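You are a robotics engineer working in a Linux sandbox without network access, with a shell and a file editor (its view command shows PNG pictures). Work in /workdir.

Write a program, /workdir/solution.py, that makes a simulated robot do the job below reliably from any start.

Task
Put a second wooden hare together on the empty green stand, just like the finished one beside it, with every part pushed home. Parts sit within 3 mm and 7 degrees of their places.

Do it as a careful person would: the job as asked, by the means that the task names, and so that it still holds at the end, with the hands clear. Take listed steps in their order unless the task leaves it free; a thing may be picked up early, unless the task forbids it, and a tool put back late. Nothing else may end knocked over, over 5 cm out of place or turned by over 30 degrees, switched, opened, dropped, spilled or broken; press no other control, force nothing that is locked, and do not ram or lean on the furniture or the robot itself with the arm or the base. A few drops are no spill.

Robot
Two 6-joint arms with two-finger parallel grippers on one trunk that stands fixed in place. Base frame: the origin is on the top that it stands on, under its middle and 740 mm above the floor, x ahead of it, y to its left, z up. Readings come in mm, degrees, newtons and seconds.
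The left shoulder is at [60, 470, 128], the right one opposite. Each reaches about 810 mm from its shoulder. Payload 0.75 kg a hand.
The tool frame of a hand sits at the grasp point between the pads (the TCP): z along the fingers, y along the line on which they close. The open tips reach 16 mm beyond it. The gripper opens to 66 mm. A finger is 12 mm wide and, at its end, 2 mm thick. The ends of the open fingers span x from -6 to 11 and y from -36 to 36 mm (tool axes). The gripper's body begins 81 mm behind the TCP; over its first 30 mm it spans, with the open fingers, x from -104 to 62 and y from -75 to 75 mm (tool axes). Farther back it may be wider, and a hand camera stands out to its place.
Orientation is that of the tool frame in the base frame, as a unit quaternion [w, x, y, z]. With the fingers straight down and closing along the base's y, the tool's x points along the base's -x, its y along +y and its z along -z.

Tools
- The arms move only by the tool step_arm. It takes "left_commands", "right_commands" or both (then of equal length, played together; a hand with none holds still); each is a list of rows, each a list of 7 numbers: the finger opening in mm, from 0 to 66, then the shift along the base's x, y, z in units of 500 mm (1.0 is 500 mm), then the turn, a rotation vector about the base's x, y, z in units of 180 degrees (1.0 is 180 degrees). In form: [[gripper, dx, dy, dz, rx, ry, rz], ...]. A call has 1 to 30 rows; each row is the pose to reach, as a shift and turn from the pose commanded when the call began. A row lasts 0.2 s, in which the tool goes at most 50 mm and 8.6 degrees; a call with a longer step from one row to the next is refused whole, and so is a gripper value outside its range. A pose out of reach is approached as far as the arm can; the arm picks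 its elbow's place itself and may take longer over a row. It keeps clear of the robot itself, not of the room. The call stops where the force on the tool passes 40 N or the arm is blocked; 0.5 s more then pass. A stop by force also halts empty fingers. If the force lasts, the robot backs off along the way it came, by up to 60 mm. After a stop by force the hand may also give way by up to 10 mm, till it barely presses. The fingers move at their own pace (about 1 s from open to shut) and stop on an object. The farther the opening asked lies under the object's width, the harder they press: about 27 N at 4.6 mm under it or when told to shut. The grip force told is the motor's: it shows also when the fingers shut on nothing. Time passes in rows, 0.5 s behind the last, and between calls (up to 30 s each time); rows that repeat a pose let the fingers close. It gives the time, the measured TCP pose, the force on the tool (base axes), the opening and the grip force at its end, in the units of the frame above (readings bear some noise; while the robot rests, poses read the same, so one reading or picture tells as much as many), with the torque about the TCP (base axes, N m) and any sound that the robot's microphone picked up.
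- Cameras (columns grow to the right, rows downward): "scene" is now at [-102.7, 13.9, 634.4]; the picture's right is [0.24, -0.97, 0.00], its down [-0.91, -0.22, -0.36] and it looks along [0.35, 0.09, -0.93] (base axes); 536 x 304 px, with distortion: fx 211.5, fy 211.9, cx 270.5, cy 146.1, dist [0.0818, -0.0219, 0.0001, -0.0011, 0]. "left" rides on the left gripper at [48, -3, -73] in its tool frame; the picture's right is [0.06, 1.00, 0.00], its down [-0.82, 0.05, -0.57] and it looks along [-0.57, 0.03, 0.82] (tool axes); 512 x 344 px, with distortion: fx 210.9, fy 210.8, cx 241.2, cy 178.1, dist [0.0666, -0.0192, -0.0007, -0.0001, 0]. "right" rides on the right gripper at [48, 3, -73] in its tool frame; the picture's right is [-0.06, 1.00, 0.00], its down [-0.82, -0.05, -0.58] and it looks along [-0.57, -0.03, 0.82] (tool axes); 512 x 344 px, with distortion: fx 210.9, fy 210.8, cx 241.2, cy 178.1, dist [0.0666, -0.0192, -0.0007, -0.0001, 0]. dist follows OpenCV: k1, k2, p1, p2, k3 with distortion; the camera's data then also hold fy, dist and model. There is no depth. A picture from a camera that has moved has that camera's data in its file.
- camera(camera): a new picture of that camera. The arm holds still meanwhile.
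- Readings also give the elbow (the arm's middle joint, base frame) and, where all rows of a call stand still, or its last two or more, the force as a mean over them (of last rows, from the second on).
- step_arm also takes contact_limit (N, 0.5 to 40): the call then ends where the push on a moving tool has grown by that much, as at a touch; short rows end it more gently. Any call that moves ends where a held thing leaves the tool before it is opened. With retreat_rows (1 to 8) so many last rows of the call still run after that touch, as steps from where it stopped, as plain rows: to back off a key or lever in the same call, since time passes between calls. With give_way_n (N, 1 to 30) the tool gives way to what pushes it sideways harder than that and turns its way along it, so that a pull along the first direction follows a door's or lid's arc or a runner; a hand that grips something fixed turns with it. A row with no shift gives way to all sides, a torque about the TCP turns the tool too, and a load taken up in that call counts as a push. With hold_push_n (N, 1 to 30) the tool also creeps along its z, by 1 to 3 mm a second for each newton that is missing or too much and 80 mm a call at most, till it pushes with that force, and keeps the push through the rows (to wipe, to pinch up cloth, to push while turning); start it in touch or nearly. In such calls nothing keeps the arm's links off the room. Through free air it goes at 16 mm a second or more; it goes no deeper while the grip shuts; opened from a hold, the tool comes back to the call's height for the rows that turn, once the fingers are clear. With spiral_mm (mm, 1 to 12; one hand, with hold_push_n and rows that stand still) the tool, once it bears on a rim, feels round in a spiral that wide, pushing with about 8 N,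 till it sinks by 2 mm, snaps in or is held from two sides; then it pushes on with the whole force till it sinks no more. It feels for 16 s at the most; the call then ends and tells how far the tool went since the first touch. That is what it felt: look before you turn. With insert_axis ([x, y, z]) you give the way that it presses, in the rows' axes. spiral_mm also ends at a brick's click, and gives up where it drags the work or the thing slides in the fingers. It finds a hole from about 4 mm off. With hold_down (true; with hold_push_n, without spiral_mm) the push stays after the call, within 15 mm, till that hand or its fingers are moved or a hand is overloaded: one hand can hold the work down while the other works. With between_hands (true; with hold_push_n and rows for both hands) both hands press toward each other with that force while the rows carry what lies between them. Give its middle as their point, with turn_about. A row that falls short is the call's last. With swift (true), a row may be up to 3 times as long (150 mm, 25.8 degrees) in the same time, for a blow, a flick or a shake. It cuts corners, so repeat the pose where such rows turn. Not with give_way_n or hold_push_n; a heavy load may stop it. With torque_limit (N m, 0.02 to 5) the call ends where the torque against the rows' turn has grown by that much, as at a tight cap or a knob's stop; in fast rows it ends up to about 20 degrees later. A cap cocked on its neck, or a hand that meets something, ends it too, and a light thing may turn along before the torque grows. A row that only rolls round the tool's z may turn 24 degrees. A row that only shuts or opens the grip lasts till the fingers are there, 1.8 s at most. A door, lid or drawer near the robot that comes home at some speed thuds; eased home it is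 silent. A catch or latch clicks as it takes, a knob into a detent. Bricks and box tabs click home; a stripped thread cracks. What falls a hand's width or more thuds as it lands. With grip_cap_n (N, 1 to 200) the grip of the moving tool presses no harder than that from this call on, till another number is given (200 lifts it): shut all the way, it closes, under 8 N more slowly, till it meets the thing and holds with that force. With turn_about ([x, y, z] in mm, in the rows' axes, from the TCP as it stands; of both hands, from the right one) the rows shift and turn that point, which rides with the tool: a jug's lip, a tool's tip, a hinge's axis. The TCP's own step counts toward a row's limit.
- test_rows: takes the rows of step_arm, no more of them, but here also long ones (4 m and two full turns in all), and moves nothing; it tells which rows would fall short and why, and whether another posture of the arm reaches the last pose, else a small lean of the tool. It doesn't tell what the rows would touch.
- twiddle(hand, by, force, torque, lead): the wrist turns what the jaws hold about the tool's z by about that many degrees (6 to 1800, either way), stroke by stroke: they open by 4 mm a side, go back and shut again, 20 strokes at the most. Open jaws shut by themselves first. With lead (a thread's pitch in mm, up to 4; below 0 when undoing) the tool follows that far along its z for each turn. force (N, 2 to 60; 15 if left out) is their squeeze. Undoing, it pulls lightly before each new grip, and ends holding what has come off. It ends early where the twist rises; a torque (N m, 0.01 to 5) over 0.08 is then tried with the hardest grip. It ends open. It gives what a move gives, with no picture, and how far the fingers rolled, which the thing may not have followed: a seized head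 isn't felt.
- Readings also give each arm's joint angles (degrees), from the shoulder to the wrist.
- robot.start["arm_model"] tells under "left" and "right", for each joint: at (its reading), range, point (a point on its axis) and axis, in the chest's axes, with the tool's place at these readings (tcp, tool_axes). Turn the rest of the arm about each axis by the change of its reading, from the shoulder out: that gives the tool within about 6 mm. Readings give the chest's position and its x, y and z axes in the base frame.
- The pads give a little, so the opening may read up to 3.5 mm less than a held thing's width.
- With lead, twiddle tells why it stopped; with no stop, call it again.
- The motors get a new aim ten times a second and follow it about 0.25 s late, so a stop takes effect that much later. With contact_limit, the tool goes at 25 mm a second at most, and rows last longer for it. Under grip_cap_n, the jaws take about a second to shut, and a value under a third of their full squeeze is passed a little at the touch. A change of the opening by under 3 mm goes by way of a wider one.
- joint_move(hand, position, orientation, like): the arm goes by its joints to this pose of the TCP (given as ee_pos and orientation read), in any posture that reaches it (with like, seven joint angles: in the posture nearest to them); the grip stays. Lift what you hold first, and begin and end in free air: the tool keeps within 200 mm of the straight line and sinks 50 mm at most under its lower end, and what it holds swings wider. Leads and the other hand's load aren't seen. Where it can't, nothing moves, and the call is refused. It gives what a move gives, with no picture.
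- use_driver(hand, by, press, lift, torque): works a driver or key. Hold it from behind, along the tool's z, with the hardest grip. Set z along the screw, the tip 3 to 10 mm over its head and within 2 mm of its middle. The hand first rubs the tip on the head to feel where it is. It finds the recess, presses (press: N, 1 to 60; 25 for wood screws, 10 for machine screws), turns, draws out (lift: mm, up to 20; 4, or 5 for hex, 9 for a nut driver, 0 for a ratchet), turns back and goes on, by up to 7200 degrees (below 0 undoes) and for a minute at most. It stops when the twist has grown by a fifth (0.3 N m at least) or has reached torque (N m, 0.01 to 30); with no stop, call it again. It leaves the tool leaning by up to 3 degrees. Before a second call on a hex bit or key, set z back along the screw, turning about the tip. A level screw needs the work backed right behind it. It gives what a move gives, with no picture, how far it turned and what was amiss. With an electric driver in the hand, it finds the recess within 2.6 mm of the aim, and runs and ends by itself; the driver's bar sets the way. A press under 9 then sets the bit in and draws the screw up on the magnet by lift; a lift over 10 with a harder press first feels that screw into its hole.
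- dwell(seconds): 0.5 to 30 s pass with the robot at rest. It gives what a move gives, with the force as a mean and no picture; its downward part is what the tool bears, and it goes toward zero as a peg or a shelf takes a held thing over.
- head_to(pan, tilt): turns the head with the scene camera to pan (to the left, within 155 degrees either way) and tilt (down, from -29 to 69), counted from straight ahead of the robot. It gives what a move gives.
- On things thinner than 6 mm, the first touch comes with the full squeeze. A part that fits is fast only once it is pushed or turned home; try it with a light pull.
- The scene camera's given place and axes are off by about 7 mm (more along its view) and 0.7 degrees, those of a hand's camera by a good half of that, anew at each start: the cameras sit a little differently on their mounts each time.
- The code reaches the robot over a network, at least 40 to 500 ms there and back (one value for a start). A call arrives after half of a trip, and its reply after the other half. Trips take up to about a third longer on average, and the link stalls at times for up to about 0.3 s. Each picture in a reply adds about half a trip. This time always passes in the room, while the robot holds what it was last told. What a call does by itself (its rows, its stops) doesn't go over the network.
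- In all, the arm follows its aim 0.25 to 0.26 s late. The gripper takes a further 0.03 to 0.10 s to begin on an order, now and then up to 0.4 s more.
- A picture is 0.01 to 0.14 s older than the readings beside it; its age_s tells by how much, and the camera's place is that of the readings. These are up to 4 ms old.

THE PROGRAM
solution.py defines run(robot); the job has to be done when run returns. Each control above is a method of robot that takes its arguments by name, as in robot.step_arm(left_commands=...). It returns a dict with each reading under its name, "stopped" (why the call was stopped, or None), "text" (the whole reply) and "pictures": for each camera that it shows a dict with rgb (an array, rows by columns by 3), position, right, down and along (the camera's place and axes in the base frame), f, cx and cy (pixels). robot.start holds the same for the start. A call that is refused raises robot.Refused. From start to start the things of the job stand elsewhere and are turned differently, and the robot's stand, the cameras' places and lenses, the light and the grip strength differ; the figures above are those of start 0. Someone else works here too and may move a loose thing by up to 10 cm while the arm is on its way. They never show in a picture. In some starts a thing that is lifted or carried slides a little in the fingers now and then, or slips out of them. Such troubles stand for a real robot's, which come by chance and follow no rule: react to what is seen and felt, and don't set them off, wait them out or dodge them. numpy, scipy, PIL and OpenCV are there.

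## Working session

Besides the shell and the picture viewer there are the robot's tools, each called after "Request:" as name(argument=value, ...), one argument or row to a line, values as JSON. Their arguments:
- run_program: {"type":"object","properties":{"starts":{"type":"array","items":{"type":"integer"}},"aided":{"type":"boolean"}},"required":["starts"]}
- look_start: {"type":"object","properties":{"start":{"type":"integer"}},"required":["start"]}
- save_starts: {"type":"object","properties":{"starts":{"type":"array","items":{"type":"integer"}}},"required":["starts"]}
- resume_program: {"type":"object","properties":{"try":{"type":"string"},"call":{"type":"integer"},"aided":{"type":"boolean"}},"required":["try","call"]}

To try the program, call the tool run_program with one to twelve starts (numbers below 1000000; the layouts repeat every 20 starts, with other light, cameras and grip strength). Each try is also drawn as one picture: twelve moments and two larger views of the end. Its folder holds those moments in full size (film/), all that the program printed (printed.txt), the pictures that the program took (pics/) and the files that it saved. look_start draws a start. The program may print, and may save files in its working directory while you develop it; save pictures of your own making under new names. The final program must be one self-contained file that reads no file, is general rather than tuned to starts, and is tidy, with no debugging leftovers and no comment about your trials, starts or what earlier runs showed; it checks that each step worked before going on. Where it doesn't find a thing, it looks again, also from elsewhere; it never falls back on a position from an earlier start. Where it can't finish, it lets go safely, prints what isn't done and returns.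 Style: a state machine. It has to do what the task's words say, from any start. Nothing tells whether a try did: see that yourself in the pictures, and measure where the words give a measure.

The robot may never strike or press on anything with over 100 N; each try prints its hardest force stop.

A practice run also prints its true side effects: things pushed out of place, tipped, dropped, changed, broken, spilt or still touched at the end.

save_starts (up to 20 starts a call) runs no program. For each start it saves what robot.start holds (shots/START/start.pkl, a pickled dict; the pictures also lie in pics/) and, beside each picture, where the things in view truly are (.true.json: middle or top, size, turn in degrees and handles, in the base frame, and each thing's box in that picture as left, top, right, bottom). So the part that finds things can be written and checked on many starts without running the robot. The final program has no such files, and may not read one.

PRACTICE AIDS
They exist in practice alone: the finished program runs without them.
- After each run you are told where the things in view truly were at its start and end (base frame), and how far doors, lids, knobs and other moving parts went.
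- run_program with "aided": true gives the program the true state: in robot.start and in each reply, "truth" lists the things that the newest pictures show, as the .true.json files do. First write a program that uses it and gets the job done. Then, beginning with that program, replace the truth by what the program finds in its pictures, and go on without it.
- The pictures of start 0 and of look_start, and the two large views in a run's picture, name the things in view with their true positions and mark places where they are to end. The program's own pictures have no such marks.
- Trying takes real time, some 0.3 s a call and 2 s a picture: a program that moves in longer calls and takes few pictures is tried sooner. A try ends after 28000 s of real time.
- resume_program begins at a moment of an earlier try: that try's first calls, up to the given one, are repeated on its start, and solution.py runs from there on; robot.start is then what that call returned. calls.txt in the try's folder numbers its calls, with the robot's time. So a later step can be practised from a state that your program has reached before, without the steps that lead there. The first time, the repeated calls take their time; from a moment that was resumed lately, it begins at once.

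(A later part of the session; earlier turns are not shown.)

Request:
run_program(
  starts=[23,28,103,108,112,107,105,116,118,100],
  aided=true,
)

```text
start 23: the program ran to its end; ended at 1680 s after 896 calls; force stops 0; side effects: none; picture: runs/035_start23/film.png
truly, at the start (base frame, mm): hare feet middle [294.0, 73.0, 10.0], turned 30.0 degrees; hare body middle [2.0, -199.0, 28.0], turned -60.0 degrees; hare arm middle [218.0, -342.0, 9.0], turned -5.0 degrees; hare arm middle [74.0, -116.0, 20.0], turned 22.0 degrees; bow collar middle [198.0, -102.0, 10.0], turned -7.0 degrees; hare head middle [305.0, -259.0, 20.0], turned 28.0 degrees; hare ear middle [150.0, 128.0, 39.0], turned 90.0 degrees; hare ear middle [150.0, 180.0, 39.0], turned 90.0 degrees; peg egg middle [327.0, -34.0, 22.0], turned 165.0 degrees; hare stand middle [190.0, 20.0, 27.0], turned 90.0 degrees; project board middle [195.0, 20.0, 10.0], turned 90.0 degrees; finished wooden hare middle [190.0, 282.0, 98.0], turned 90.0 degrees
truly, at the end (base frame, mm): hare feet middle [196.0, 21.0, 27.0], turned 86.0 degrees; hare body middle [177.0, 22.0, 73.0], turned 88.0 degrees; hare arm middle [182.0, 43.0, 62.0], turned 88.0 degrees; hare arm middle [180.0, 2.0, 62.0], turned -92.0 degrees; bow collar middle [184.0, 22.0, 99.0], turned 88.0 degrees; hare head middle [181.0, 22.0, 120.0], turned 88.0 degrees; hare ear middle [181.0, 31.0, 157.0], turned 87.0 degrees; hare ear middle [180.0, 12.0, 157.0], turned 88.0 degrees; peg egg middle [212.0, 60.0, 33.0], turned 179.0 degrees; finished wooden hare middle [190.0, 282.0, 98.0], turned 90.0 degrees; egg-shaped soap middle [80.0, -640.0, 9.0], turned 10.0 degrees
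Setback: the fingers did not get round the arm
Setback: the fingers did not get round the arm
Setback: the fingers did not get round the arm
The hare is complete.

start 28: the program ran to its end; ended at 1471 s after 740 calls; force stops 0; side effects: none; picture: runs/035_start28/film.png
truly, at the start (base frame, mm): hare feet middle [344.0, -173.0, 5.0], turned 44.0 degrees; hare body middle [224.0, -112.0, 48.0], turned -63.0 degrees; hare arm middle [63.0, -20.0, 9.0], turned 100.0 degrees; hare arm middle [335.0, 4.0, 20.0], turned 110.0 degrees; bow collar middle [155.0, -315.0, 9.0], turned -79.0 degrees; hare head middle [317.0, -303.0, 17.0], turned -35.0 degrees; hare ear middle [150.0, 128.0, 39.0], turned 90.0 degrees; hare ear middle [150.0, 180.0, 39.0], turned 90.0 degrees; peg egg middle [65.0, 82.0, 22.0], turned -168.0 degrees; hare stand middle [190.0, 20.0, 27.0], turned 90.0 degrees; project board middle [195.0, 20.0, 10.0], turned 90.0 degrees; finished wooden hare middle [190.0, 282.0, 98.0], turned 90.0 degrees
truly, at the end (base frame, mm): hare feet middle [194.0, 14.0, 27.0], turned 88.0 degrees; hare body middle [175.0, 14.0, 73.0], turned 90.0 degrees; hare arm middle [179.0, -7.0, 62.0], turned -90.0 degrees; hare arm middle [179.0, 34.0, 62.0], turned 90.0 degrees; bow collar middle [182.0, 14.0, 99.0], turned 90.0 degrees; hare head middle [179.0, 14.0, 120.0], turned 90.0 degrees; hare ear middle [179.0, 4.0, 157.0], turned 89.0 degrees; hare ear middle [179.0, 24.0, 157.0], turned 90.0 degrees; peg egg middle [209.0, 53.0, 33.0], turned 91.0 degrees; finished wooden hare middle [190.0, 283.0, 98.0], turned 90.0 degrees; egg-shaped soap middle [80.0, -640.0, 9.0], turned 10.0 degrees
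The hare is complete.

start 103: the program ran to its end; ended at 2054 s after 1001 calls; force stops 0; side effects: none; picture: runs/035_start103/film.png
truly, at the start (base frame, mm): hare feet middle [294.0, 73.0, 10.0], turned 30.0 degrees; hare body middle [2.0, -199.0, 28.0], turned -60.0 degrees; hare arm middle [218.0, -342.0, 9.0], turned -5.0 degrees; hare arm middle [74.0, -116.0, 20.0], turned 22.0 degrees; bow collar middle [198.0, -102.0, 10.0], turned -7.0 degrees; hare head middle [305.0, -259.0, 20.0], turned 28.0 degrees; hare ear middle [150.0, 128.0, 39.0], turned 90.0 degrees; hare ear middle [150.0, 180.0, 39.0], turned 90.0 degrees; peg egg middle [327.0, -34.0, 22.0], turned 165.0 degrees; hare stand middle [190.0, 20.0, 27.0], turned 90.0 degrees; project board middle [195.0, 20.0, 10.0], turned 90.0 degrees; finished wooden hare middle [190.0, 282.0, 98.0], turned 90.0 degrees
truly, at the end (base frame, mm): hare feet middle [196.0, 13.0, 27.0], turned 91.0 degrees; hare body middle [176.0, 13.0, 73.0], turned 90.0 degrees; hare arm middle [180.0, 33.0, 62.0], turned 90.0 degrees; hare arm middle [181.0, -8.0, 62.0], turned -90.0 degrees; bow collar middle [183.0, 13.0, 99.0], turned 91.0 degrees; hare head middle [180.0, 13.0, 120.0], turned 91.0 degrees; hare ear middle [180.0, 3.0, 157.0], turned 91.0 degrees; hare ear middle [180.0, 22.0, 157.0], turned 91.0 degrees; peg egg middle [210.0, 52.0, 33.0], turned 91.0 degrees; finished wooden hare middle [190.0, 281.0, 98.0], turned 90.0 degrees; egg-shaped soap middle [80.0, -640.0, 9.0], turned 10.0 degrees
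Setback: the body slipped out of the fingers
Setback: the fingers did not get round the arm
Setback: the fingers did not get round the arm
Setback: the fingers did not get round the arm
The hare is complete.

start 108: the program ran to its end; ended at 1625 s after 790 calls; force stops 0; side effects: none; picture: runs/035_start108/film.png
truly, at the start (base frame, mm): hare feet middle [344.0, -173.0, 5.0], turned 44.0 degrees; hare body middle [224.0, -112.0, 48.0], turned -63.0 degrees; hare arm middle [63.0, -20.0, 9.0], turned 100.0 degrees; hare arm middle [335.0, 4.0, 20.0], turned 110.0 degrees; bow collar middle [155.0, -315.0, 9.0], turned -79.0 degrees; hare head middle [317.0, -303.0, 17.0], turned -35.0 degrees; hare ear middle [150.0, 128.0, 39.0], turned 90.0 degrees; hare ear middle [150.0, 180.0, 39.0], turned 90.0 degrees; peg egg middle [65.0, 82.0, 22.0], turned -168.0 degrees; hare stand middle [190.0, 20.0, 27.0], turned 90.0 degrees; project board middle [195.0, 20.0, 10.0], turned 90.0 degrees; finished wooden hare middle [190.0, 282.0, 98.0], turned 90.0 degrees
truly, at the end (base frame, mm): hare feet middle [194.0, 24.0, 27.0], turned 90.0 degrees; hare body middle [175.0, 24.0, 73.0], turned 90.0 degrees; hare arm middle [179.0, 4.0, 62.0], turned -90.0 degrees; hare arm middle [179.0, 45.0, 62.0], turned 90.0 degrees; bow collar middle [182.0, 24.0, 99.0], turned 91.0 degrees; hare head middle [179.0, 24.0, 120.0], turned 91.0 degrees; hare ear middle [179.0, 34.0, 157.0], turned 91.0 degrees; hare ear middle [179.0, 15.0, 157.0], turned 91.0 degrees; peg egg middle [209.0, 64.0, 33.0], turned -179.0 degrees; finished wooden hare middle [190.0, 284.0, 98.0], turned 90.0 degrees; egg-shaped soap middle [80.0, -640.0, 9.0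], turned 10.0 degrees
The hare is complete.

start 112: the program ran to its end; ended at 1393 s after 725 calls; force stops 0; side effects: none; picture: runs/035_start112/film.png
truly, at the start (base frame, mm): hare feet middle [347.0, -73.0, 5.0], turned 158.0 degrees; hare body middle [33.0, -202.0, 28.0], turned -82.0 degrees; hare arm middle [189.0, -245.0, 26.0], turned 66.0 degrees; hare arm middle [268.0, 153.0, 26.0], turned -130.0 degrees; bow collar middle [256.0, -154.0, 10.0], turned -133.0 degrees; hare head middle [123.0, -76.0, 23.0], turned 12.0 degrees; hare ear middle [150.0, 178.0, 39.0], turned 90.0 degrees; hare ear middle [150.0, 230.0, 39.0], turned 90.0 degrees; peg egg middle [275.0, 10.0, 28.0], turned 43.0 degrees; hare stand middle [190.0, 70.0, 27.0], turned 90.0 degrees; project board middle [195.0, 70.0, 10.0], turned 90.0 degrees; finished wooden hare middle [190.0, 332.0, 98.0], turned 90.0 degrees
truly, at the end (base frame, mm): hare feet middle [195.0, 72.0, 27.0], turned 88.0 degrees; hare body middle [175.0, 72.0, 73.0], turned 90.0 degrees; hare arm middle [179.0, 52.0, 62.0], turned -90.0 degrees; hare arm middle [179.0, 93.0, 62.0], turned 90.0 degrees; bow collar middle [182.0, 72.0, 99.0], turned 90.0 degrees; hare head middle [179.0, 72.0, 120.0], turned 90.0 degrees; hare ear middle [179.0, 82.0, 157.0], turned 90.0 degrees; hare ear middle [179.0, 63.0, 157.0], turned 90.0 degrees; peg egg middle [209.0, 111.0, 33.0], turned 91.0 degrees; finished wooden hare middle [190.0, 332.0, 98.0], turned 90.0 degrees
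The hare is complete.

start 107: the program ran to its end; ended at 1214 s after 632 calls; force stops 0; side effects: none; picture: runs/035_start107/film.png
truly, at the start (base frame, mm): hare feet middle [383.0, -24.0, 5.0], turned 52.0 degrees; hare body middle [73.0, -244.0, 42.0], turned 46.0 degrees; hare arm middle [170.0, -179.0, 26.0], turned 76.0 degrees; hare arm middle [213.0, -114.0, 26.0], turned 95.0 degrees; bow collar middle [262.0, -306.0, 10.0], turned 9.0 degrees; hare head middle [290.0, -146.0, 23.0], turned 106.0 degrees; hare ear middle [200.0, 128.0, 39.0], turned 90.0 degrees; hare ear middle [200.0, 180.0, 39.0], turned 90.0 degrees; peg egg middle [82.0, -16.0, 22.0], turned 156.0 degrees; hare stand middle [240.0, 20.0, 27.0], turned 90.0 degrees; project board middle [245.0, 20.0, 10.0], turned 90.0 degrees; finished wooden hare middle [240.0, 282.0, 98.0], turned 90.0 degrees
truly, at the end (base frame, mm): hare feet middle [246.0, 13.0, 27.0], turned 91.0 degrees; hare body middle [227.0, 13.0, 73.0], turned 91.0 degrees; hare arm middle [231.0, 33.0, 62.0], turned 91.0 degrees; hare arm middle [232.0, -8.0, 62.0], turned -89.0 degrees; bow collar middle [234.0, 13.0, 99.0], turned 92.0 degrees; hare head middle [231.0, 13.0, 120.0], turned 91.0 degrees; hare ear middle [231.0, 3.0, 157.0], turned 91.0 degrees; hare ear middle [231.0, 22.0, 157.0], turned 91.0 degrees; peg egg middle [260.0, 53.0, 33.0], turned 0.0 degrees; finished wooden hare middle [240.0, 282.0, 98.0], turned 90.0 degrees; egg-shaped soap middle [130.0, -640.0, 9.0], turned 10.0 degrees
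The hare is complete.

start 105: the program ran to its end; ended at 1441 s after 725 calls; force stops 0; side effects: none; picture: runs/035_start105/film.png
truly, at the start (base frame, mm): hare feet middle [144.0, -279.0, 11.0], turned 16.0 degrees; hare body middle [368.0, 85.0, 22.0], turned -151.0 degrees; hare arm middle [72.0, -94.0, 9.0], turned -101.0 degrees; hare arm middle [48.0, 178.0, 20.0], turned -56.0 degrees; bow collar middle [171.0, -178.0, 10.0], turned -88.0 degrees; hare head middle [331.0, -201.0, 17.0], turned -126.0 degrees; hare ear middle [150.0, 128.0, 39.0], turned 90.0 degrees; hare ear middle [150.0, 180.0, 39.0], turned 90.0 degrees; peg egg middle [244.0, -120.0, 28.0], turned 42.0 degrees; hare stand middle [190.0, 20.0, 27.0], turned 90.0 degrees; project board middle [195.0, 20.0, 10.0], turned 90.0 degrees; finished wooden hare middle [190.0, 282.0, 98.0], turned 90.0 degrees; egg-shaped soap middle [80.0, -640.0, 9.0], turned 10.0 degrees
truly, at the end (base frame, mm): hare feet middle [197.0, 21.0, 27.0], turned 88.0 degrees; hare body middle [178.0, 21.0, 73.0], turned 89.0 degrees; hare arm middle [182.0, 42.0, 62.0], turned 89.0 degrees; hare arm middle [181.0, 1.0, 62.0], turned -91.0 degrees; bow collar middle [185.0, 21.0, 99.0], turned 89.0 degrees; hare head middle [182.0, 21.0, 120.0], turned 89.0 degrees; hare ear middle [181.0, 12.0, 157.0], turned 89.0 degrees; hare ear middle [182.0, 31.0, 157.0], turned 89.0 degrees; peg egg middle [212.0, 60.0, 33.0], turned 1.0 degrees; finished wooden hare middle [190.0, 282.0, 98.0], turned 90.0 degrees; egg-shaped soap middle [80.0, -640.0, 9.0], turned 10.0 degrees
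The hare is complete.

start 116: the program ran to its end; ended at 2678 s after 1262 calls; force stops 1, the hardest at 53 N; side effects: none; picture: runs/035_start116/film.png
truly, at the start (base frame, mm): hare feet middle [194.0, -268.0, 9.0], turned -78.0 degrees; hare body middle [211.0, -362.0, 22.0], turned 126.0 degrees; hare arm middle [418.0, 31.0, 20.0], turned -178.0 degrees; hare arm middle [366.0, 280.0, 11.0], turned 60.0 degrees; bow collar middle [399.0, 145.0, 4.0], turned 21.0 degrees; hare head middle [230.0, -68.0, 23.0], turned 172.0 degrees; hare ear middle [200.0, 178.0, 39.0], turned 90.0 degrees; hare ear middle [200.0, 230.0, 39.0], turned 90.0 degrees; peg egg middle [152.0, 48.0, 28.0], turned -43.0 degrees; finished wooden hare middle [240.0, 332.0, 98.0], turned 90.0 degrees; hare stand middle [240.0, 70.0, 27.0], turned 90.0 degrees; project board middle [245.0, 70.0, 10.0], turned 90.0 degrees
truly, at the end (base frame, mm): hare feet middle [302.0, 484.0, 21.0], turned -86.0 degrees; hare body middle [322.0, 486.0, 67.0], turned -84.0 degrees; hare arm middle [296.0, 664.0, 9.0], turned 20.0 degrees; bow collar middle [217.0, -65.0, 44.0], turned 40.0 degrees; hare head middle [230.0, -68.0, 23.0], turned 172.0 degrees; hare ear middle [200.0, 178.0, 39.0], turned 90.0 degrees; hare ear middle [200.0, 230.0, 39.0], turned 90.0 degrees; peg egg middle [290.0, 445.0, 27.0], turned -176.0 degrees; finished wooden hare middle [240.0, 332.0, 98.0], turned 90.0 degrees; hare stand middle [308.0, 485.0, 21.0], turned -86.0 degrees; egg-shaped soap middle [130.0, -590.0, 9.0], turned 10.0 degrees
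Setback: the body slipped out of the fingers
Setback: the body slipped out of the fingers
Setback: the body slipped out of the fingers
Setback: the body slipped out of the fingers
Setback: the arm slipped out of the fingers
Setback: stopped in row 1 (left hand): the held thing left the tool; the commanded pose is now the measured one
Setback: the collar slipped out of the fingers
Setback: the collar slipped out of the fingers
Setback: the collar slipped out of the fingers
Setback: lost sight of the collar or its seat
Setback: lost sight of the collar or its seat
Setback: lost sight of the collar or its seat
Setback: lost sight of the collar or its seat
Setback: lost sight of the collar or its seat
Setback: lost sight of the collar or its seat
Setback: lost sight of the collar or its seat
Setback: lost sight of the collar or its seat
Setback: lost sight of the collar or its seat
Setback: lost sight of the collar or its seat
Setback: lost sight of the collar or its seat
Setback: lost sight of the collar or its seat
Setback: lost sight of the collar or its seat
Setback: lost sight of the collar or its seat
Setback: lost sight of the collar or its seat
Setback: lost sight of the collar or its seat
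Setback: lost sight of the collar or its seat
Setback: lost sight of the collar or its seat
Setback: the fingers did not get round the collar
Setback: lost sight of the collar or its seat
Setback: lost sight of the collar or its seat
Setback: lost sight of the collar or its seat
Not done: collar not fitted, head not fitted, ear not fitted, ear not fitted

start 118: the program ran to its end; ended at 1583 s after 766 calls; force stops 0; side effects: none; picture: runs/035_start118/film.png
truly, at the start (base frame, mm): hare feet middle [102.0, -155.0, 5.0], turned 133.0 degrees; hare body middle [332.0, 263.0, 48.0], turned 1.0 degrees; hare arm middle [323.0, -202.0, 26.0], turned 61.0 degrees; hare arm middle [367.0, 161.0, 11.0], turned 29.0 degrees; bow collar middle [344.0, -141.0, 9.0], turned -119.0 degrees; hare head middle [369.0, -33.0, 17.0], turned 85.0 degrees; hare ear middle [200.0, 178.0, 39.0], turned 90.0 degrees; hare ear middle [200.0, 230.0, 39.0], turned 90.0 degrees; peg egg middle [422.0, 170.0, 13.0], turned 74.0 degrees; hare stand middle [240.0, 70.0, 27.0], turned 90.0 degrees; project board middle [245.0, 70.0, 10.0], turned 90.0 degrees; finished wooden hare middle [240.0, 332.0, 98.0], turned 90.0 degrees
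truly, at the end (base frame, mm): hare feet middle [246.0, 74.0, 27.0], turned 90.0 degrees; hare body middle [226.0, 74.0, 73.0], turned 90.0 degrees; hare arm middle [231.0, 94.0, 62.0], turned 90.0 degrees; hare arm middle [230.0, 53.0, 62.0], turned -90.0 degrees; bow collar middle [233.0, 74.0, 99.0], turned 90.0 degrees; hare head middle [230.0, 74.0, 120.0], turned 90.0 degrees; hare ear middle [230.0, 84.0, 157.0], turned 90.0 degrees; hare ear middle [230.0, 65.0, 157.0], turned 90.0 degrees; peg egg middle [260.0, 113.0, 33.0], turned -91.0 degrees; finished wooden hare middle [240.0, 333.0, 98.0], turned 90.0 degrees; egg-shaped soap middle [130.0, -590.0, 9.0], turned 10.0 degrees
The hare is complete.

start 100: the program ran to its end; ended at 1322 s after 699 calls; force stops 0; side effects: none; picture: runs/035_start100/film.png
truly, at the start (base frame, mm): hare feet middle [100.0, 60.0, 11.0], turned 13.0 degrees; hare body middle [369.0, -247.0, 27.0], turned 89.0 degrees; hare arm middle [113.0, -40.0, 26.0], turned 74.0 degrees; hare arm middle [213.0, 148.0, 26.0], turned 124.0 degrees; bow collar middle [116.0, -276.0, 10.0], turned -102.0 degrees; hare head middle [304.0, 40.0, 20.0], turned -70.0 degrees; hare ear middle [150.0, 128.0, 39.0], turned 90.0 degrees; hare ear middle [150.0, 180.0, 39.0], turned 90.0 degrees; peg egg middle [336.0, -156.0, 22.0], turned -92.0 degrees; hare stand middle [190.0, 20.0, 27.0], turned 90.0 degrees; project board middle [195.0, 20.0, 10.0], turned 90.0 degrees; finished wooden hare middle [190.0, 282.0, 98.0], turned 90.0 degrees
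truly, at the end (base frame, mm): hare feet middle [196.0, 17.0, 27.0], turned 89.0 degrees; hare body middle [177.0, 17.0, 73.0], turned 90.0 degrees; hare arm middle [180.0, -4.0, 62.0], turned -90.0 degrees; hare arm middle [181.0, 39.0, 62.0], turned 90.0 degrees; bow collar middle [184.0, 17.0, 99.0], turned 89.0 degrees; hare head middle [181.0, 17.0, 120.0], turned 89.0 degrees; hare ear middle [181.0, 8.0, 157.0], turned 89.0 degrees; hare ear middle [181.0, 27.0, 157.0], turned 89.0 degrees; peg egg middle [211.0, 56.0, 33.0], turned 90.0 degrees; finished wooden hare middle [190.0, 282.0, 98.0], turned 90.0 degrees; egg-shaped soap middle [80.0, -640.0, 9.0], turned 10.0 degrees
The hare is complete.
```

```bash
cd /workdir/dev; python sm.py 035 | cut -c1-210 | grep -vE "^ \[[0-9]+\] [a-z]+ A [0-9.]+\([0-9.]+\) J[-0-9./]+$"
```

```text
--- 035_start100
 [233] body set_down let_go
 [374] arm set_down let_go
 [630] ear A 6.2(0.2) J-0.18/0.75 review !The hare is complete.
--- 035_start103
 [227] body set_down let_go
 [256] body set_down let_go
 [285] body A !the body slipped out of the finger recover
 [304] body set_down let_go
 [382] arm !the fingers did not get round the  recover
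 [446] arm !the fingers did not get round the  recover
 [467] arm !the fingers did not get round the  recover
 [479] arm set_down let_go
 [508] arm set_down let_go
 [764] ear A 10.1(2.4)x 9.3(0.3)x 9.7(0.6)x 9.0(2.0)x 7.2(0.9) J0.24/0.66 review review review !The hare is complete.
--- 035_start105
 [159] egg A 3.9(0.7) <chec 2,5,-1> J-0.18/0.63
 [276] arm set_down let_go
 [307] arm gone
 [319] arm set_down let_go
 [630] ear A 4.2(0.2) J-0.06/0.72 review review !The hare is complete.
--- 035_start107
 [549] ear A 7.3(0.2) J-0.15/0.73 review review !The hare is complete.
--- 035_start108
 [249] arm set_down let_go
 [345] arm set_down let_go
 [483] collar set_down let_go
 [686] ear A 5.6(0.6) J-0.04/0.62 review review !The hare is complete.
--- 035_start112
 [227] body set_down let_go
 [256] body A A A 8.7(0.9) J0.25/0.57
 [615] ear A 3.2(0.7) J-0.50/0.80 review review !The hare is complete.
--- 035_start116
 [167] egg A A 4.0(0.9) J-0.46/0.54
 [234] body !the body slipped out of the finger recover
 [254] body !the body slipped out of the finger recover
 [273] body set_down let_go
 [301] body gone
 [313] body !the body slipped out of the finger recover
 [334] body A !the body slipped out of the finger recover
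 [417] arm A 11.2(0.7)x 6.7(0.7) J0.76/0.61
 [489] arm set_down !the arm slipped out of the fingers recover !stopped in row 1 (left hand): the  recover
 [513] arm set_down let_go
 [602] collar A 18.8(1.5)x 18.6(0.7)x 17.7(3.1)x 17.9(2.0)x 18.0(1.7)x 17.9(0.6)x 18.1(2.6)x 16.5(1.2) !the collar slipped out of the fing recover !the collar slipped out of the fing recover !the collar slipped
 [861] collar A !lost sight of the collar or its se recover A !lost sight of the collar or its se recover A !lost sight of the collar or its se recover set_down let_go
 [918] collar A !lost sight of the collar or its se recover A !lost sight of the collar or its se recover A !lost sight of the collar or its se recover set_down let_go
 [975] collar A !lost sight of the collar or its se recover A !lost sight of the collar or its se recover A !lost sight of the collar or its se recover set_down let_go
 [1033] collar A !lost sight of the collar or its se recover A !lost sight of the collar or its se recover A !lost sight of the collar or its se recover set_down let_go
 [1084] collar A !lost sight of the collar or its se recover A !lost sight of the collar or its se recover A !lost sight of the collar or its se recover set_down let_go
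 [1138] collar A !lost sight of the collar or its se recover A !lost sight of the collar or its se recover A !lost sight of the collar or its se recover set_down let_go
 [1190] collar !the fingers did not get round the  recover
 [1207] collar A !lost sight of the collar or its se recover A !lost sight of the collar or its se recover A !lost sight of the collar or its se recover !Not done: collar not fitted, head 
--- 035_start118
 [164] egg set_down let_go
 [305] arm set_down let_go
 [391] arm set_down let_go
 [663] ear A 6.7(0.4) J0.14/0.76 review review !The hare is complete.
--- 035_start23
 [108] feet A <appr 3,5,-0> <ente 2,5,-0> <ente 2,6,-0> 18.7(0.5) <push 2,6,-0> <chec 1,6,-1> J-0.28/0.57
 [226] body set_down let_go
 [261] body set_down let_go
 [356] arm !the fingers did not get round the  recover
 [420] arm !the fingers did not get round the  recover
 [439] arm !the fingers did not get round the  recover
 [451] arm set_down let_go
 [480] arm set_down let_go
 [562] collar A 18.6(1.1)x 10.5(0.5) J-0.03/0.52
 [780] ear A 6.2(1.1) J-0.01/0.59 review review !The hare is complete.
--- 035_start28
 [229] arm set_down let_go
 [321] arm set_down let_go
 [630] ear A 4.2(0.3) J-0.17/0.74 review review !The hare is complete.
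```

```bash
cd /workdir/dev; grep -E "==|PRINT|STOPPED|SOUND|->" ../runs/035_start116/log.txt | cut -c1-170 | sed 's/ cpu=[0-9]*//' | sed -n 1,150p
```

```text
[0] == survey t=0 
[101] == choose t=404 
[104]   -> feet [ 207.9 -263.6    5.7] h-168.6 t9.9 right w 42 open 60 cost 1.7 0.5 z [-0.49  0.05 -0.87]
[104] == pick t=414 feet
[119]    grip 0.0 -> 41.3
[121] == carry t=439 feet
[121]   -> (0, 0) False
[121] == approach t=439 feet
[127] == line_up t=454 feet
[130] == enter t=457 feet
[147] == push_home t=471 feet
[158]    grip 57.3 -> 57.4
[159] == check t=484 feet
[161] == choose t=484 
[167]   -> egg [152.2  49.7  17. ] h70.5 t0.3 left w 26 open 44 cost 0.0 0.0 z [-0.41  0.28 -0.87]
[167] == pick t=507 egg
[178]    grip 0.0 -> 24.2
[180] == carry t=526 egg
[180]   -> (0, 0) False
[180] == approach t=526 egg
[186] == line_up t=545 egg
[186] == carry t=545 egg
[186]   -> (0, 180) False
[186] == approach t=545 egg
[193] == line_up t=584 egg
[196] == enter t=587 egg
[216] == push_home t=606 egg
[225]    grip 31.2 -> 31.2
[226] == check t=617 egg
[228] == choose t=617 
[234]   -> body [ 195.9 -321.9   20.8] h25.4 t90.4 right w 54 open 61 cost 8.0 3.7 z [-0.42  0.36 -0.83]
[234] == pick t=646 body
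[244]    grip 0.0 -> 51.6
[245]    STOPPED stopped in row 5 (right hand): the held thing left the tool; the commanded pose is now the measured one
[245] PRINT Setback: the body slipped out of the fingers
[245] == recover t=691 body
[246] == choose t=693 
[254]   -> body [ 189.3 -302.6   20.2] h16.6 t90.3 right w 54 open 66.0 cost 10.2 0.0 z [-0.32  0.18 -0.93]
[254] == pick t=712 body
[263]    grip 0.0 -> 51.8
[264]    STOPPED stopped in row 5 (right hand): the held thing left the tool; the commanded pose is now the measured one
[264] PRINT Setback: the body slipped out of the fingers
[264] == recover t=755 body
[265] == choose t=757 
[273]   -> body [ 176.3 -288.7   20.7] h15.8 t90.3 right w 54 open 66.0 cost 12 0.0 z [ 0.06 -0.25 -0.97]
[273] == pick t=778 body
[284]    grip 0.0 -> 53.0
[286] == carry t=826 body
[286]   -> None [  72.3 -124.4   22. ] h120.0 t90.0
[286] == set_down t=826 body
[294] == let_go t=840 body
[296]    grip 66.0 -> 66.0
[298] == choose t=845 
[301]   -> body [  72.1 -124.6   22.4] h120.3 t90.2 left w 54 open 66.0 cost 6.2 0.0 z [-0.52 -0.51 -0.68]
[301] == pick t=852 body
[304] == choose t=862 
[313]   -> body [ 53.3 -72.6  22.7] h123.3 t90.0 left w 54 open 66.0 cost 6.2 1.9 z [-0.48 -0.55 -0.68]
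[313] == pick t=889 body
[324]    grip 0.0 -> 51.6
[325]    STOPPED stopped in row 6 (left hand): the held thing left the tool; the commanded pose is now the measured one
[325] PRINT Setback: the body slipped out of the fingers
[325] == recover t=930 body
[326] == choose t=932 
[334]   -> body [ 24.  -74.3  22.3] h102.8 t90.5 left w 54 open 66.0 cost 6.2 5.0 z [-0.66 -0.33 -0.68]
[334] == pick t=955 body
[345]    grip 0.0 -> 51.8
[347] == carry t=996 body
[347]   -> (0, 0) False
[347] == approach t=996 body
[348]    STOPPED stopped in row 19 (left hand): the held thing left the tool; the commanded pose is now the measured one
[348] PRINT Setback: the body slipped out of the fingers
[348] == recover t=1002 body
[349] == choose t=1004 
[358]   -> body [ 129.8 -128.6   21.4] h117.1 t90.1 right w 54 open 66.0 cost 6.2 1.1 z [ 0.71  0.16 -0.68]
[358] == pick t=1026 body
[368]    grip 0.0 -> 51.4
[370] == carry t=1050 body
[370]   -> (0, 0) False
[370] == approach t=1050 body
[375] == line_up t=1061 body
[378] == enter t=1064 body
[400] == push_home t=1083 body
[410]    grip 66.0 -> 66.0
[411] == check t=1096 body
[413] == choose t=1096 
[417]   -> arm [416.9  32.1  30.4] h92.4 t0.3 right w 17 open 35 cost 0.0 0.0 z [ 0.5   0.03 -0.87]
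[417] == pick t=1107 arm
[425]    grip 0.0 -> 16.3
[427] == carry t=1122 arm
[427]   -> (1, 0) False
[427] == approach t=1122 arm
[431] == line_up t=1133 arm
[437] == enter t=1138 arm
[456] == line_up t=1154 arm
[459] == enter t=1156 arm
[476] == push_home t=1169 arm
[482]    grip 32.3 -> 32.4
[483] == check t=1177 arm
[485] == choose t=1177 
[489]   -> arm [377.8 282.1   7.5] h-88.1 t89.6 left w 17 open 35 cost 4 0.0 z [-0.49 -0.02 -0.87]
[489] == pick t=1192 arm
[499]    grip 0.0 -> 16.3
[501] == carry t=1213 arm
[501]   -> None [111.5  51.4  30.8] h-150.0 t0.0
[501] == set_down t=1213 arm
[502]    SOUND .1, 0.1, 128.0]|chest axes: [[1.0, 0.0, 0.0], [0.0, 1.0, 0.0], [0.0, 0.0, 1.0]]|head pan, tilt: [-0.1, 68.1]|heard: thud
[502] PRINT Setback: the arm slipped out of the fingers
[502] == recover t=1223 arm
[503]    STOPPED stopped in row 1 (left hand): the held thing left the tool; the commanded pose is now the measured one
[503] PRINT Setback: stopped in row 1 (left hand): the held thing left the tool; the commanded pose is now the measured one
[503] == recover t=1224 arm
[504] == choose t=1226 
[513]   -> arm [168.1 -17.3  15.4] h-123.1 t89.9 right w 17 open 35 cost 4 0.2 z [-0.43  0.26 -0.87]
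[513] == pick t=1248 arm
[524]    grip 0.0 -> 16.3
[526] == carry t=1278 arm
[526]   -> None [111.7 -65.8  30.8] h-30.0 t0.0
[526] == set_down t=1278 arm
[535] == let_go t=1293 arm
[537]    grip 32.3 -> 32.4
[539] == choose t=1297 
[543]   -> arm [110.5 -66.   29.9] h-29.5 t0.9 left w 17 open 35 cost 0.0 0.1 z [-0.24 -0.42 -0.87]
[543] == pick t=1307 arm
[554]    grip 0.0 -> 16.3
[556] == carry t=1323 arm
[556]   -> (0, 0) False
[556] == approach t=1323 arm
[560] == line_up t=1334 arm
[563] == enter t=1336 arm
[580] == push_home t=1349 arm
[595]    grip 32.3 -> 32.4
[596] == check t=1365 arm
[598] == choose t=1365 
[602]   -> collar [398.9 149.5   2.8] h-70.0 t2.3 left w 30 open 41 cost 0.7 0.6 z [-0.02 -0.03 -1.  ]
[602] == pick t=1380 collar
[611]    grip 0.0 -> 28.8
[613] == carry t=1396 collar
[613]   -> (0, 0) False
[613] == approach t=1396 collar
[618] == line_up t=1412 collar
[624] == enter t=1422 collar
[643] == line_up t=1442 collar
[646] == enter t=1444 collar
[669] == line_up t=1465 collar
[672] == enter t=1466 collar
[698] == line_up t=1492 collar
[701] == enter t=1494 collar
[727] == line_up t=1521 collar
[730] == enter t=1522 collar
[747] == line_up t=1538 collar
```

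```bash
cd /workdir/dev; awk -F'[][]' '($2>=596 && $2<=700) ' ../runs/035_start116/log.txt | grep -v "   hare\|held \[" | cut -c1-250
```

```text
[596] == check t=1365 cpu=794 arm
[598]    judge arm 0 out 3.11 0.54/54 pic[176, 175] 0.7s
[598] == choose t=1365 cpu=796 
[602]   stock pic 177 lost [] missing []
[602]   -> collar [398.9 149.5   2.8] h-70.0 t2.3 left w 30 open 41 cost 0.7 0.6 z [-0.02 -0.03 -1.  ]
[602] == pick t=1380 cpu=801 collar
[604]    loose True [-0.46  0.    0.11  0.07 -0.17  0.47] 0.58/143 pic[178]
[606]    loose True [ 0.14  0.05  0.12  0.25 -0.42  0.09] 0.59/182 pic[179]
[610]    creep left 0.1 strain [0. 0. 0.] calls 4 F [ 0.5 -0.8  1.3]
[611]    grip 0.0 -> 28.8
[613] == carry t=1396 cpu=802 collar
[613]   -> (0, 0) False
[613] == approach t=1396 cpu=802 collar
[616]    watcher (array([-102., -175.,   65.]), 'own', array([ 37.,   7., 104.])) 1.0s
[618]    joint base 0.47/170 [-0.23  0.02 -0.25 -0.02 -0.09 -0.16] held 0.38/237 4.1s
[618]   sight out 36.18 aside [-0.51  2.86  0.  ] turn [-0.38  1.21 -0.88]
[618] == line_up t=1412 cpu=807 collar
[621]    joint base 0.47/174 [-0.14  0.74 -0.7   0.05  0.01  0.76] held 0.53/244 2.3s
[621]   sight out 37.25 aside [ 0.51 -4.28  0.  ] turn [ 0.03 -2.24 -5.06]
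[624]    joint base 0.48/176 [ 0.18  0.76 -1.15 -0.01 -0.09  1.06] held 0.51/238 3.2s
[624]   sight out 33.83 aside [-1.32  4.17  0.  ] turn [-0.59  0.25 -0.5 ]
[624] == enter t=1422 cpu=813 collar
[627]    thread -6 256:8.6/0.7/F-1 2:7.9/0.8/F1 24:5.0/0.6/F-1 strain 0.5
[629]    joint base 0.48/175 [ 0.29  0.68 -0.61  0.01 -0.09  0.73] held 0.50/250 0.9s
[629]   sight out 24.59 aside [-0.04  0.99  0.  ] turn [-0.13 -0.1   0.65]
[636]    thread 4.5 456:5.0/0.8/F-1 234:5.8/0.7/F0 45:6.1/0.2/F-1 2:3.0/0.3/F-0 2:-0.4/0.9/F-0 2:-1.4/1.2/F1 2:-1.5/1.4/F5 strain 3.3
[638]    joint base 0.46/164 [-0.27 -0.03 -0.59 -0.07 -0.11  0.72] held 0.52/252 1.1s
[638]   sight out 18.48 aside [1.95 0.98 0.  ] turn [ 0.16 -0.14 -0.13]
[639]    thread 4.5 2:-1.7/1.8/F7 strain 5.4
[641]    joint base 0.48/165 [ 0.01  0.62 -0.95 -0.02 -0.14  0.82] held 0.54/249 0.6s
[641]   sight out 18.75 aside [1.47 0.26 0.  ] turn [ 0.4  -0.47 -0.39]
[643] == line_up t=1442 cpu=816 collar
[646]    joint base 0.46/182 [ 0.29  0.7  -1.13  0.03 -0.09  0.73] held 0.50/237 0.6s
[646]   sight out 33.17 aside [ 0.18 -0.89  0.  ] turn [0.08 0.04 0.37]
[646] == enter t=1444 cpu=816 collar
[649]    thread -6 2356:11.0/1.1/F1 2456:9.3/1.3/F3 2346:3.6/0.9/F1 strain 0.0
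[651]    joint base 0.46/172 [-0.44  0.02 -0.27 -0.07 -0.07  0.11] held 0.50/250 0.7s
[651]   sight out 22.05 aside [-0.26  1.49  0.  ] turn [-0.8  -0.23  0.51]
[659]    thread 4.5 456:1.2/2.1/F-1 56:1.5/1.1/F-1 236:3.7/0.9/F1 56:3.7/0.2/F-0 2:2.5/0.3/F2 2:-1.5/0.2/F1 2:-2.7/0.1/F2 2:-2.9/0.3/F5 strain 3.4
[661]    joint base 0.46/169 [ 0.37  0.72 -0.88  0.03 -0.04  0.86] held 0.49/249 1.1s
[661]   sight out 18.73 aside [-0.53 -1.12  0.  ] turn [-0.68 -0.25 -0.59]
[665]    thread 4.5 456:-1.1/0.8/F4 456:-0.8/0.3/F4 2:-1.0/0.6/F8 456:-1.2/0.3/F6 strain 5.4
[667]    joint base 0.46/167 [-0.29  0.25 -0.37 -0.08 -0.12  0.67] held 0.52/248 0.8s
[667]   sight out 18.65 aside [0.66 0.08 0.  ] turn [ 0.55 -0.81 -0.07]
[669] == line_up t=1465 cpu=819 collar
[672]    joint base 0.47/179 [ 0.16  0.28 -0.62  0.01 -0.07  0.15] held 0.51/240 1.6s
[672]   sight out 34.39 aside [-1.93 -1.21  0.  ] turn [-0.28  0.6  -3.08]
[672] == enter t=1466 cpu=821 collar
[676]    thread -6 23456:11.7/0.7/F0 246:8.0/1.4/F1 246:7.2/1.5/F0 2456:5.8/0.6/F1 strain 0.5
[678]    joint base 0.50/174 [ 0.31  1.05 -0.1   0.   -0.06  0.35] held 0.47/242 0.7s
[678]   sight out 24.08 aside [-1.15 -0.04  0.  ] turn [-1.23 -0.49 -3.55]
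[691]    thread 4.5 2346:1.8/0.9/F-1 456:1.8/1.2/F1 2346:3.0/1.5/F1 456:2.9/1.0/F-1 56:3.3/1.5/F-0 2346:2.5/1.5/F1 456:3.2/0.5/F-0 46:3.2/0.6/F-1 23456:2.3/0.9/F-1 2:-1.3/0.9/F-1 2:-2.9/1.0/F1 2:-2.8/1.0/F3 2:-3.0/1.1/F6 strain 4.2
[693]    joint base 0.45/166 [-0.13  0.23 -0.6  -0.09 -0.13  0.81] held 0.50/245 2.1s
[693]   sight out 17.45 aside [2.6  1.57 0.  ] turn [ 0.1  -0.24 -2.85]
[694]    thread 4.5 2:-2.6/3.0/F7 strain 6.3
[696]    joint base 0.46/163 [-0.17  0.48 -0.91 -0.08 -0.12  1.13] held 0.50/245 0.8s
[696]   sight out 17.67 aside [2.7  1.57 0.  ] turn [-0.25  0.15 -3.42]
[698] == line_up t=1492 cpu=825 collar
```

```bash
cd /workdir/dev; awk -F'[][]' '($2>=755 && $2<=875) ' ../runs/035_start116/log.txt | cut -c1-230
```

```text
[769]    thread 4.5 2:4.5/0.7/F-1 46:5.0/0.5/F-2 56:5.4/0.6/F0 56:5.5/0.5/F0 2:3.1/0.2/F-2 2:3.0/0.2/F2 2:1.3/0.8/F2 45:1.2/2.2/F-1 2346:0.7/2.7/F-1 45:1.0/0.8/F0 56:0.7/0.4/F1 2:0.2/0.7/F1 56:-0.8/0.3/F0 2:-2.3/0.7/F2 2:-2.4/0.6/
[771]    hare [ 0.19  0.26 -0.36  0.08  0.16 -0.17] 0.42/591 pic[229] 0.2s
[771]    hare [-0.79  0.41  2.79 -0.38 -0.2  -0.41] 0.52/173 pic[230] 0.2s
[771]    held [-0.02  0.05 -0.81 -0.24  5.21  0.11] 0.57/240 pic[230, 229] w28.8 0.2s
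[771]    joint base 0.46/167 [-0.44  0.33 -1.18 -0.09 -0.21  1.06] held 0.56/241 1.0s
[771]   sight out 18.11 aside [-0.3   0.39  0.  ] turn [ 2.38 -4.62  0.33]
[772]    thread 4.5 2:-1.9/0.6/F10 strain 5.9
[774]    hare [ 0.07 -0.21  0.23  0.14  0.02  0.08] 0.42/590 pic[231] 0.3s
[774]    hare [-0.67  0.62  2.51 -0.34 -0.3  -0.59] 0.51/172 pic[232] 0.2s
[774]    held [-0.13 -0.02  0.1   0.09  0.23  0.06] 0.58/239 pic[232, 231] w28.6 0.2s
[774]    joint base 0.46/169 [-0.23  0.41 -1.06 -0.1  -0.17  1.32] held 0.56/239 1.2s
[774]   sight out 17.91 aside [-0.53  0.27  0.  ] turn [ 2.18 -5.23 -0.06]
[776] == line_up t=1564 cpu=840 collar
[779]    hare [-0.67 -0.27 -0.81 -0.46  0.45 -0.15] 0.39/429 pic[233] 1.4s
[779]    hare [-0.17  0.41  3.41 -0.56 -0.59 -0.23] 0.50/196 pic[234] 0.2s
[779]    held [-0.14 -0.05  0.41  0.15 -0.6   0.22] 0.55/237 pic[234, 233] w28.6 0.1s
[779]    joint base 0.47/189 [ 0.    0.52 -0.99 -0.09 -0.13  1.23] held 0.52/231 2.3s
[779]   sight out 32.92 aside [-1.4  -2.62  0.  ] turn [ 0.46  0.32 -0.07]
[779] == enter t=1565 cpu=842 collar
[782]    thread -6 2456:10.4/1.2/F1 246:7.3/0.6/F0 246:4.9/0.3/F1 strain 0.0
[784]    hare [ 0.54  0.09  0.73 -0.03  0.04  0.14] 0.39/494 pic[235] 1.2s
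[784]    hare [-0.65  0.39  2.61 -0.56 -0.6  -0.41] 0.52/183 pic[236] 0.2s
[784]    held [-0.02  0.03  0.13  0.04  0.14 -0.  ] 0.54/238 pic[236, 235] w28.6 0.2s
[784]    joint base 0.45/178 [-0.26  0.39 -0.21 -0.06 -0.09  1.05] held 0.46/244 2.1s
[784]   sight out 23.12 aside [-0.31 -0.7   0.  ] turn [ 1.84  0.03 -0.06]
[790]    thread 4.5 2:0.6/0.8/F1 5:0.7/1.2/F-1 236:1.0/0.2/F-1 2:-0.3/0.4/F1 2:-1.6/0.8/F2 2:-3.8/0.8/F5 strain 0.3
[792]    hare [ 0.07 -0.38 -1.09 -0.47 -0.13 -0.3 ] 0.38/519 pic[237] 2.2s
[792]    hare [-0.9   0.33  3.7  -0.54 -0.31  0.22] 0.58/171 pic[238] 0.2s
[792]    held [ 0.06 -0.01 -0.29  0.32  0.14 -0.21] 0.54/241 pic[238, 237] w28.6 0.2s
[792]    joint base 0.47/175 [-0.13  0.39 -0.68 -0.06 -0.1   0.84] held 0.52/242 3.0s
[792]   sight out 18.21 aside [ 0.43 -2.11  0.  ] turn [ 3.52 -0.02  0.68]
[795]    thread 4.5 2:-2.0/1.7/F6 2:-2.5/2.3/F7 2:-3.3/2.3/F9 strain 5.3
[797]    hare [ 0.03 -0.44 -0.19 -0.07  0.12 -0.18] 0.38/523 pic[239] 1.6s
[797]    hare [-0.99  0.18  3.73 -0.96 -0.33  0.71] 0.59/176 pic[240] 0.1s
[797]    held [-0.36  0.03 -1.08  0.63  0.31  0.83] 0.53/242 pic[240, 239] w28.8 0.1s
[797]    joint base 0.47/172 [-0.34  0.2  -0.52 -0.08 -0.12  0.49] held 0.51/241 2.2s
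[797]   sight out 18.08 aside [ 0.63 -2.54  0.  ] turn [ 4.59 -0.81  0.14]
[799] == line_up t=1590 cpu=850 collar
[802]    hare [ 0.34  0.36  1.16 -0.01  0.16  1.17] 0.38/419 pic[241] 1.9s
[802]    hare [-1.6  -0.67  2.87 -1.2  -0.33 -0.04] 0.58/192 pic[242] 0.1s
[802]    held [-0.13  0.03 -0.04  0.27 -0.56  0.26] 0.58/233 pic[242, 241] w28.8 0.1s
[802]    joint base 0.45/189 [-0.44  0.26 -0.91 -0.06 -0.06  0.05] held 0.54/232 2.6s
[802]   sight out 32.93 aside [-1.17 -0.22  0.  ] turn [ 0.25  0.44 -0.75]
[802] == enter t=1592 cpu=853 collar
[804]    thread -6 23456:10.3/0.8/F1 25:6.8/0.9/F1 strain 0.0
[806]    hare [-0.24  0.13  0.23 -0.12  0.03 -0.05] 0.38/470 pic[243] 1.6s
[806]    hare [-1.29 -0.71  2.49 -1.09 -0.38 -0.12] 0.60/182 pic[244] 0.2s
[806]    held [-0.1   0.03  0.16  0.2   0.27 -0.06] 0.57/234 pic[244, 243] w28.8 0.1s
[806]    joint base 0.45/183 [-0.05  0.42 -0.15 -0.01 -0.02  0.11] held 0.49/238 2.4s
[806]   sight out 25.60 aside [ 0.21 -0.55  0.  ] turn [-0.96 -1.06  0.04]
[817]    thread 4.5 456:4.6/1.4/F1 2346:4.8/1.0/F-1 456:5.0/1.0/F-1 456:5.4/0.2/F-2 2:2.3/0.7/F-1 456:2.0/0.4/F0 2:2.4/1.1/F-0 456:1.9/0.1/F-0 2:0.9/0.3/F1 2:-3.5/0.6/F1 2:-3.6/0.8/F4 strain 3.4
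[819]    hare [-0.23  0.24 -0.01  0.39  0.04 -0.84] 0.37/500 pic[245] 1.3s
[819]    hare [-0.96 -0.36  2.56 -0.75 -0.58  0.34] 0.58/172 pic[246] 0.1s
[819]    held [ 0.05 -0.04 -0.17  0.49 -0.12  0.08] 0.60/238 pic[246, 245] w28.8 0.1s
[819]    joint base 0.45/175 [-0.21  0.1  -0.17 -0.09 -0.09  0.28] held 0.50/241 1.9s
[819]   sight out 16.53 aside [-0.27  1.21  0.  ] turn [ 0.77 -0.22  0.39]
[819] == push_home t=1609 cpu=857 collar
[823] PRINT Setback: the collar slipped out of the fingers
[823] == recover t=1615 cpu=857 collar
[824] PRINT Setback: the collar slipped out of the fingers
[824] == recover t=1616 cpu=857 collar
[825] PRINT Setback: the collar slipped out of the fingers
[825] == recover t=1617 cpu=857 collar
[826] == choose t=1620 cpu=858 
[835]    SOUND 1, 128.0]|chest axes: [[1.0, 0.0, 0.0], [0.0, 1.0, 0.0], [0.0, 0.0, 1.0]]|head pan, tilt: [-0.1, 68.1]|heard: thud, thud
[836]   stock pic 247 lost [] missing ['collar']
[859]    STOPPED stopped in row 21 (left hand): the force on the tool passed its limit at 53 N (the readings are from after the stop); the commanded pose is now the measured one
[861]    identify collar at [396. 480.  12.] [396.9 470.5   2.6] h75.5 t2.7 0.29/176 pic[259, 260] 1.0s
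[861]    identify propped collar [390.3 466.8  -5.5] h76.9 t174.8 0.28/172 pic[259, 260] False 6.4s
[861]   inspect True
[861]   -> collar [396.9 470.5   2.6] h75.5 t2.7 left w 30 open 48 cost 2.2 0.5 z [ 0.1   0.28 -0.96]
[861] == pick t=1701 cpu=885 collar
[863]    loose True [-1.33 -0.83 -0.15 -0.6  -0.1   0.83] 0.55/148 pic[261]
[865]    loose True [-0.02  0.13 -0.08 -0.41  0.54  0.11] 0.54/182 pic[262]
[870]    creep left 0.6 strain [ 0.05  0.15 -0.57] calls 5 F [ 1.6 -1.2  8.9]
[873]    grip 0.0 -> 28.6
[875]    held [ 0.03 -0.16  0.31 -0.26 -0.36  1.01] 0.61/187 pic[263] w28.6 0.1s
[875] == carry t=1731 cpu=886 collar
[875]   -> (0, 0) False
[875] == approach t=1731 cpu=886 collar
```

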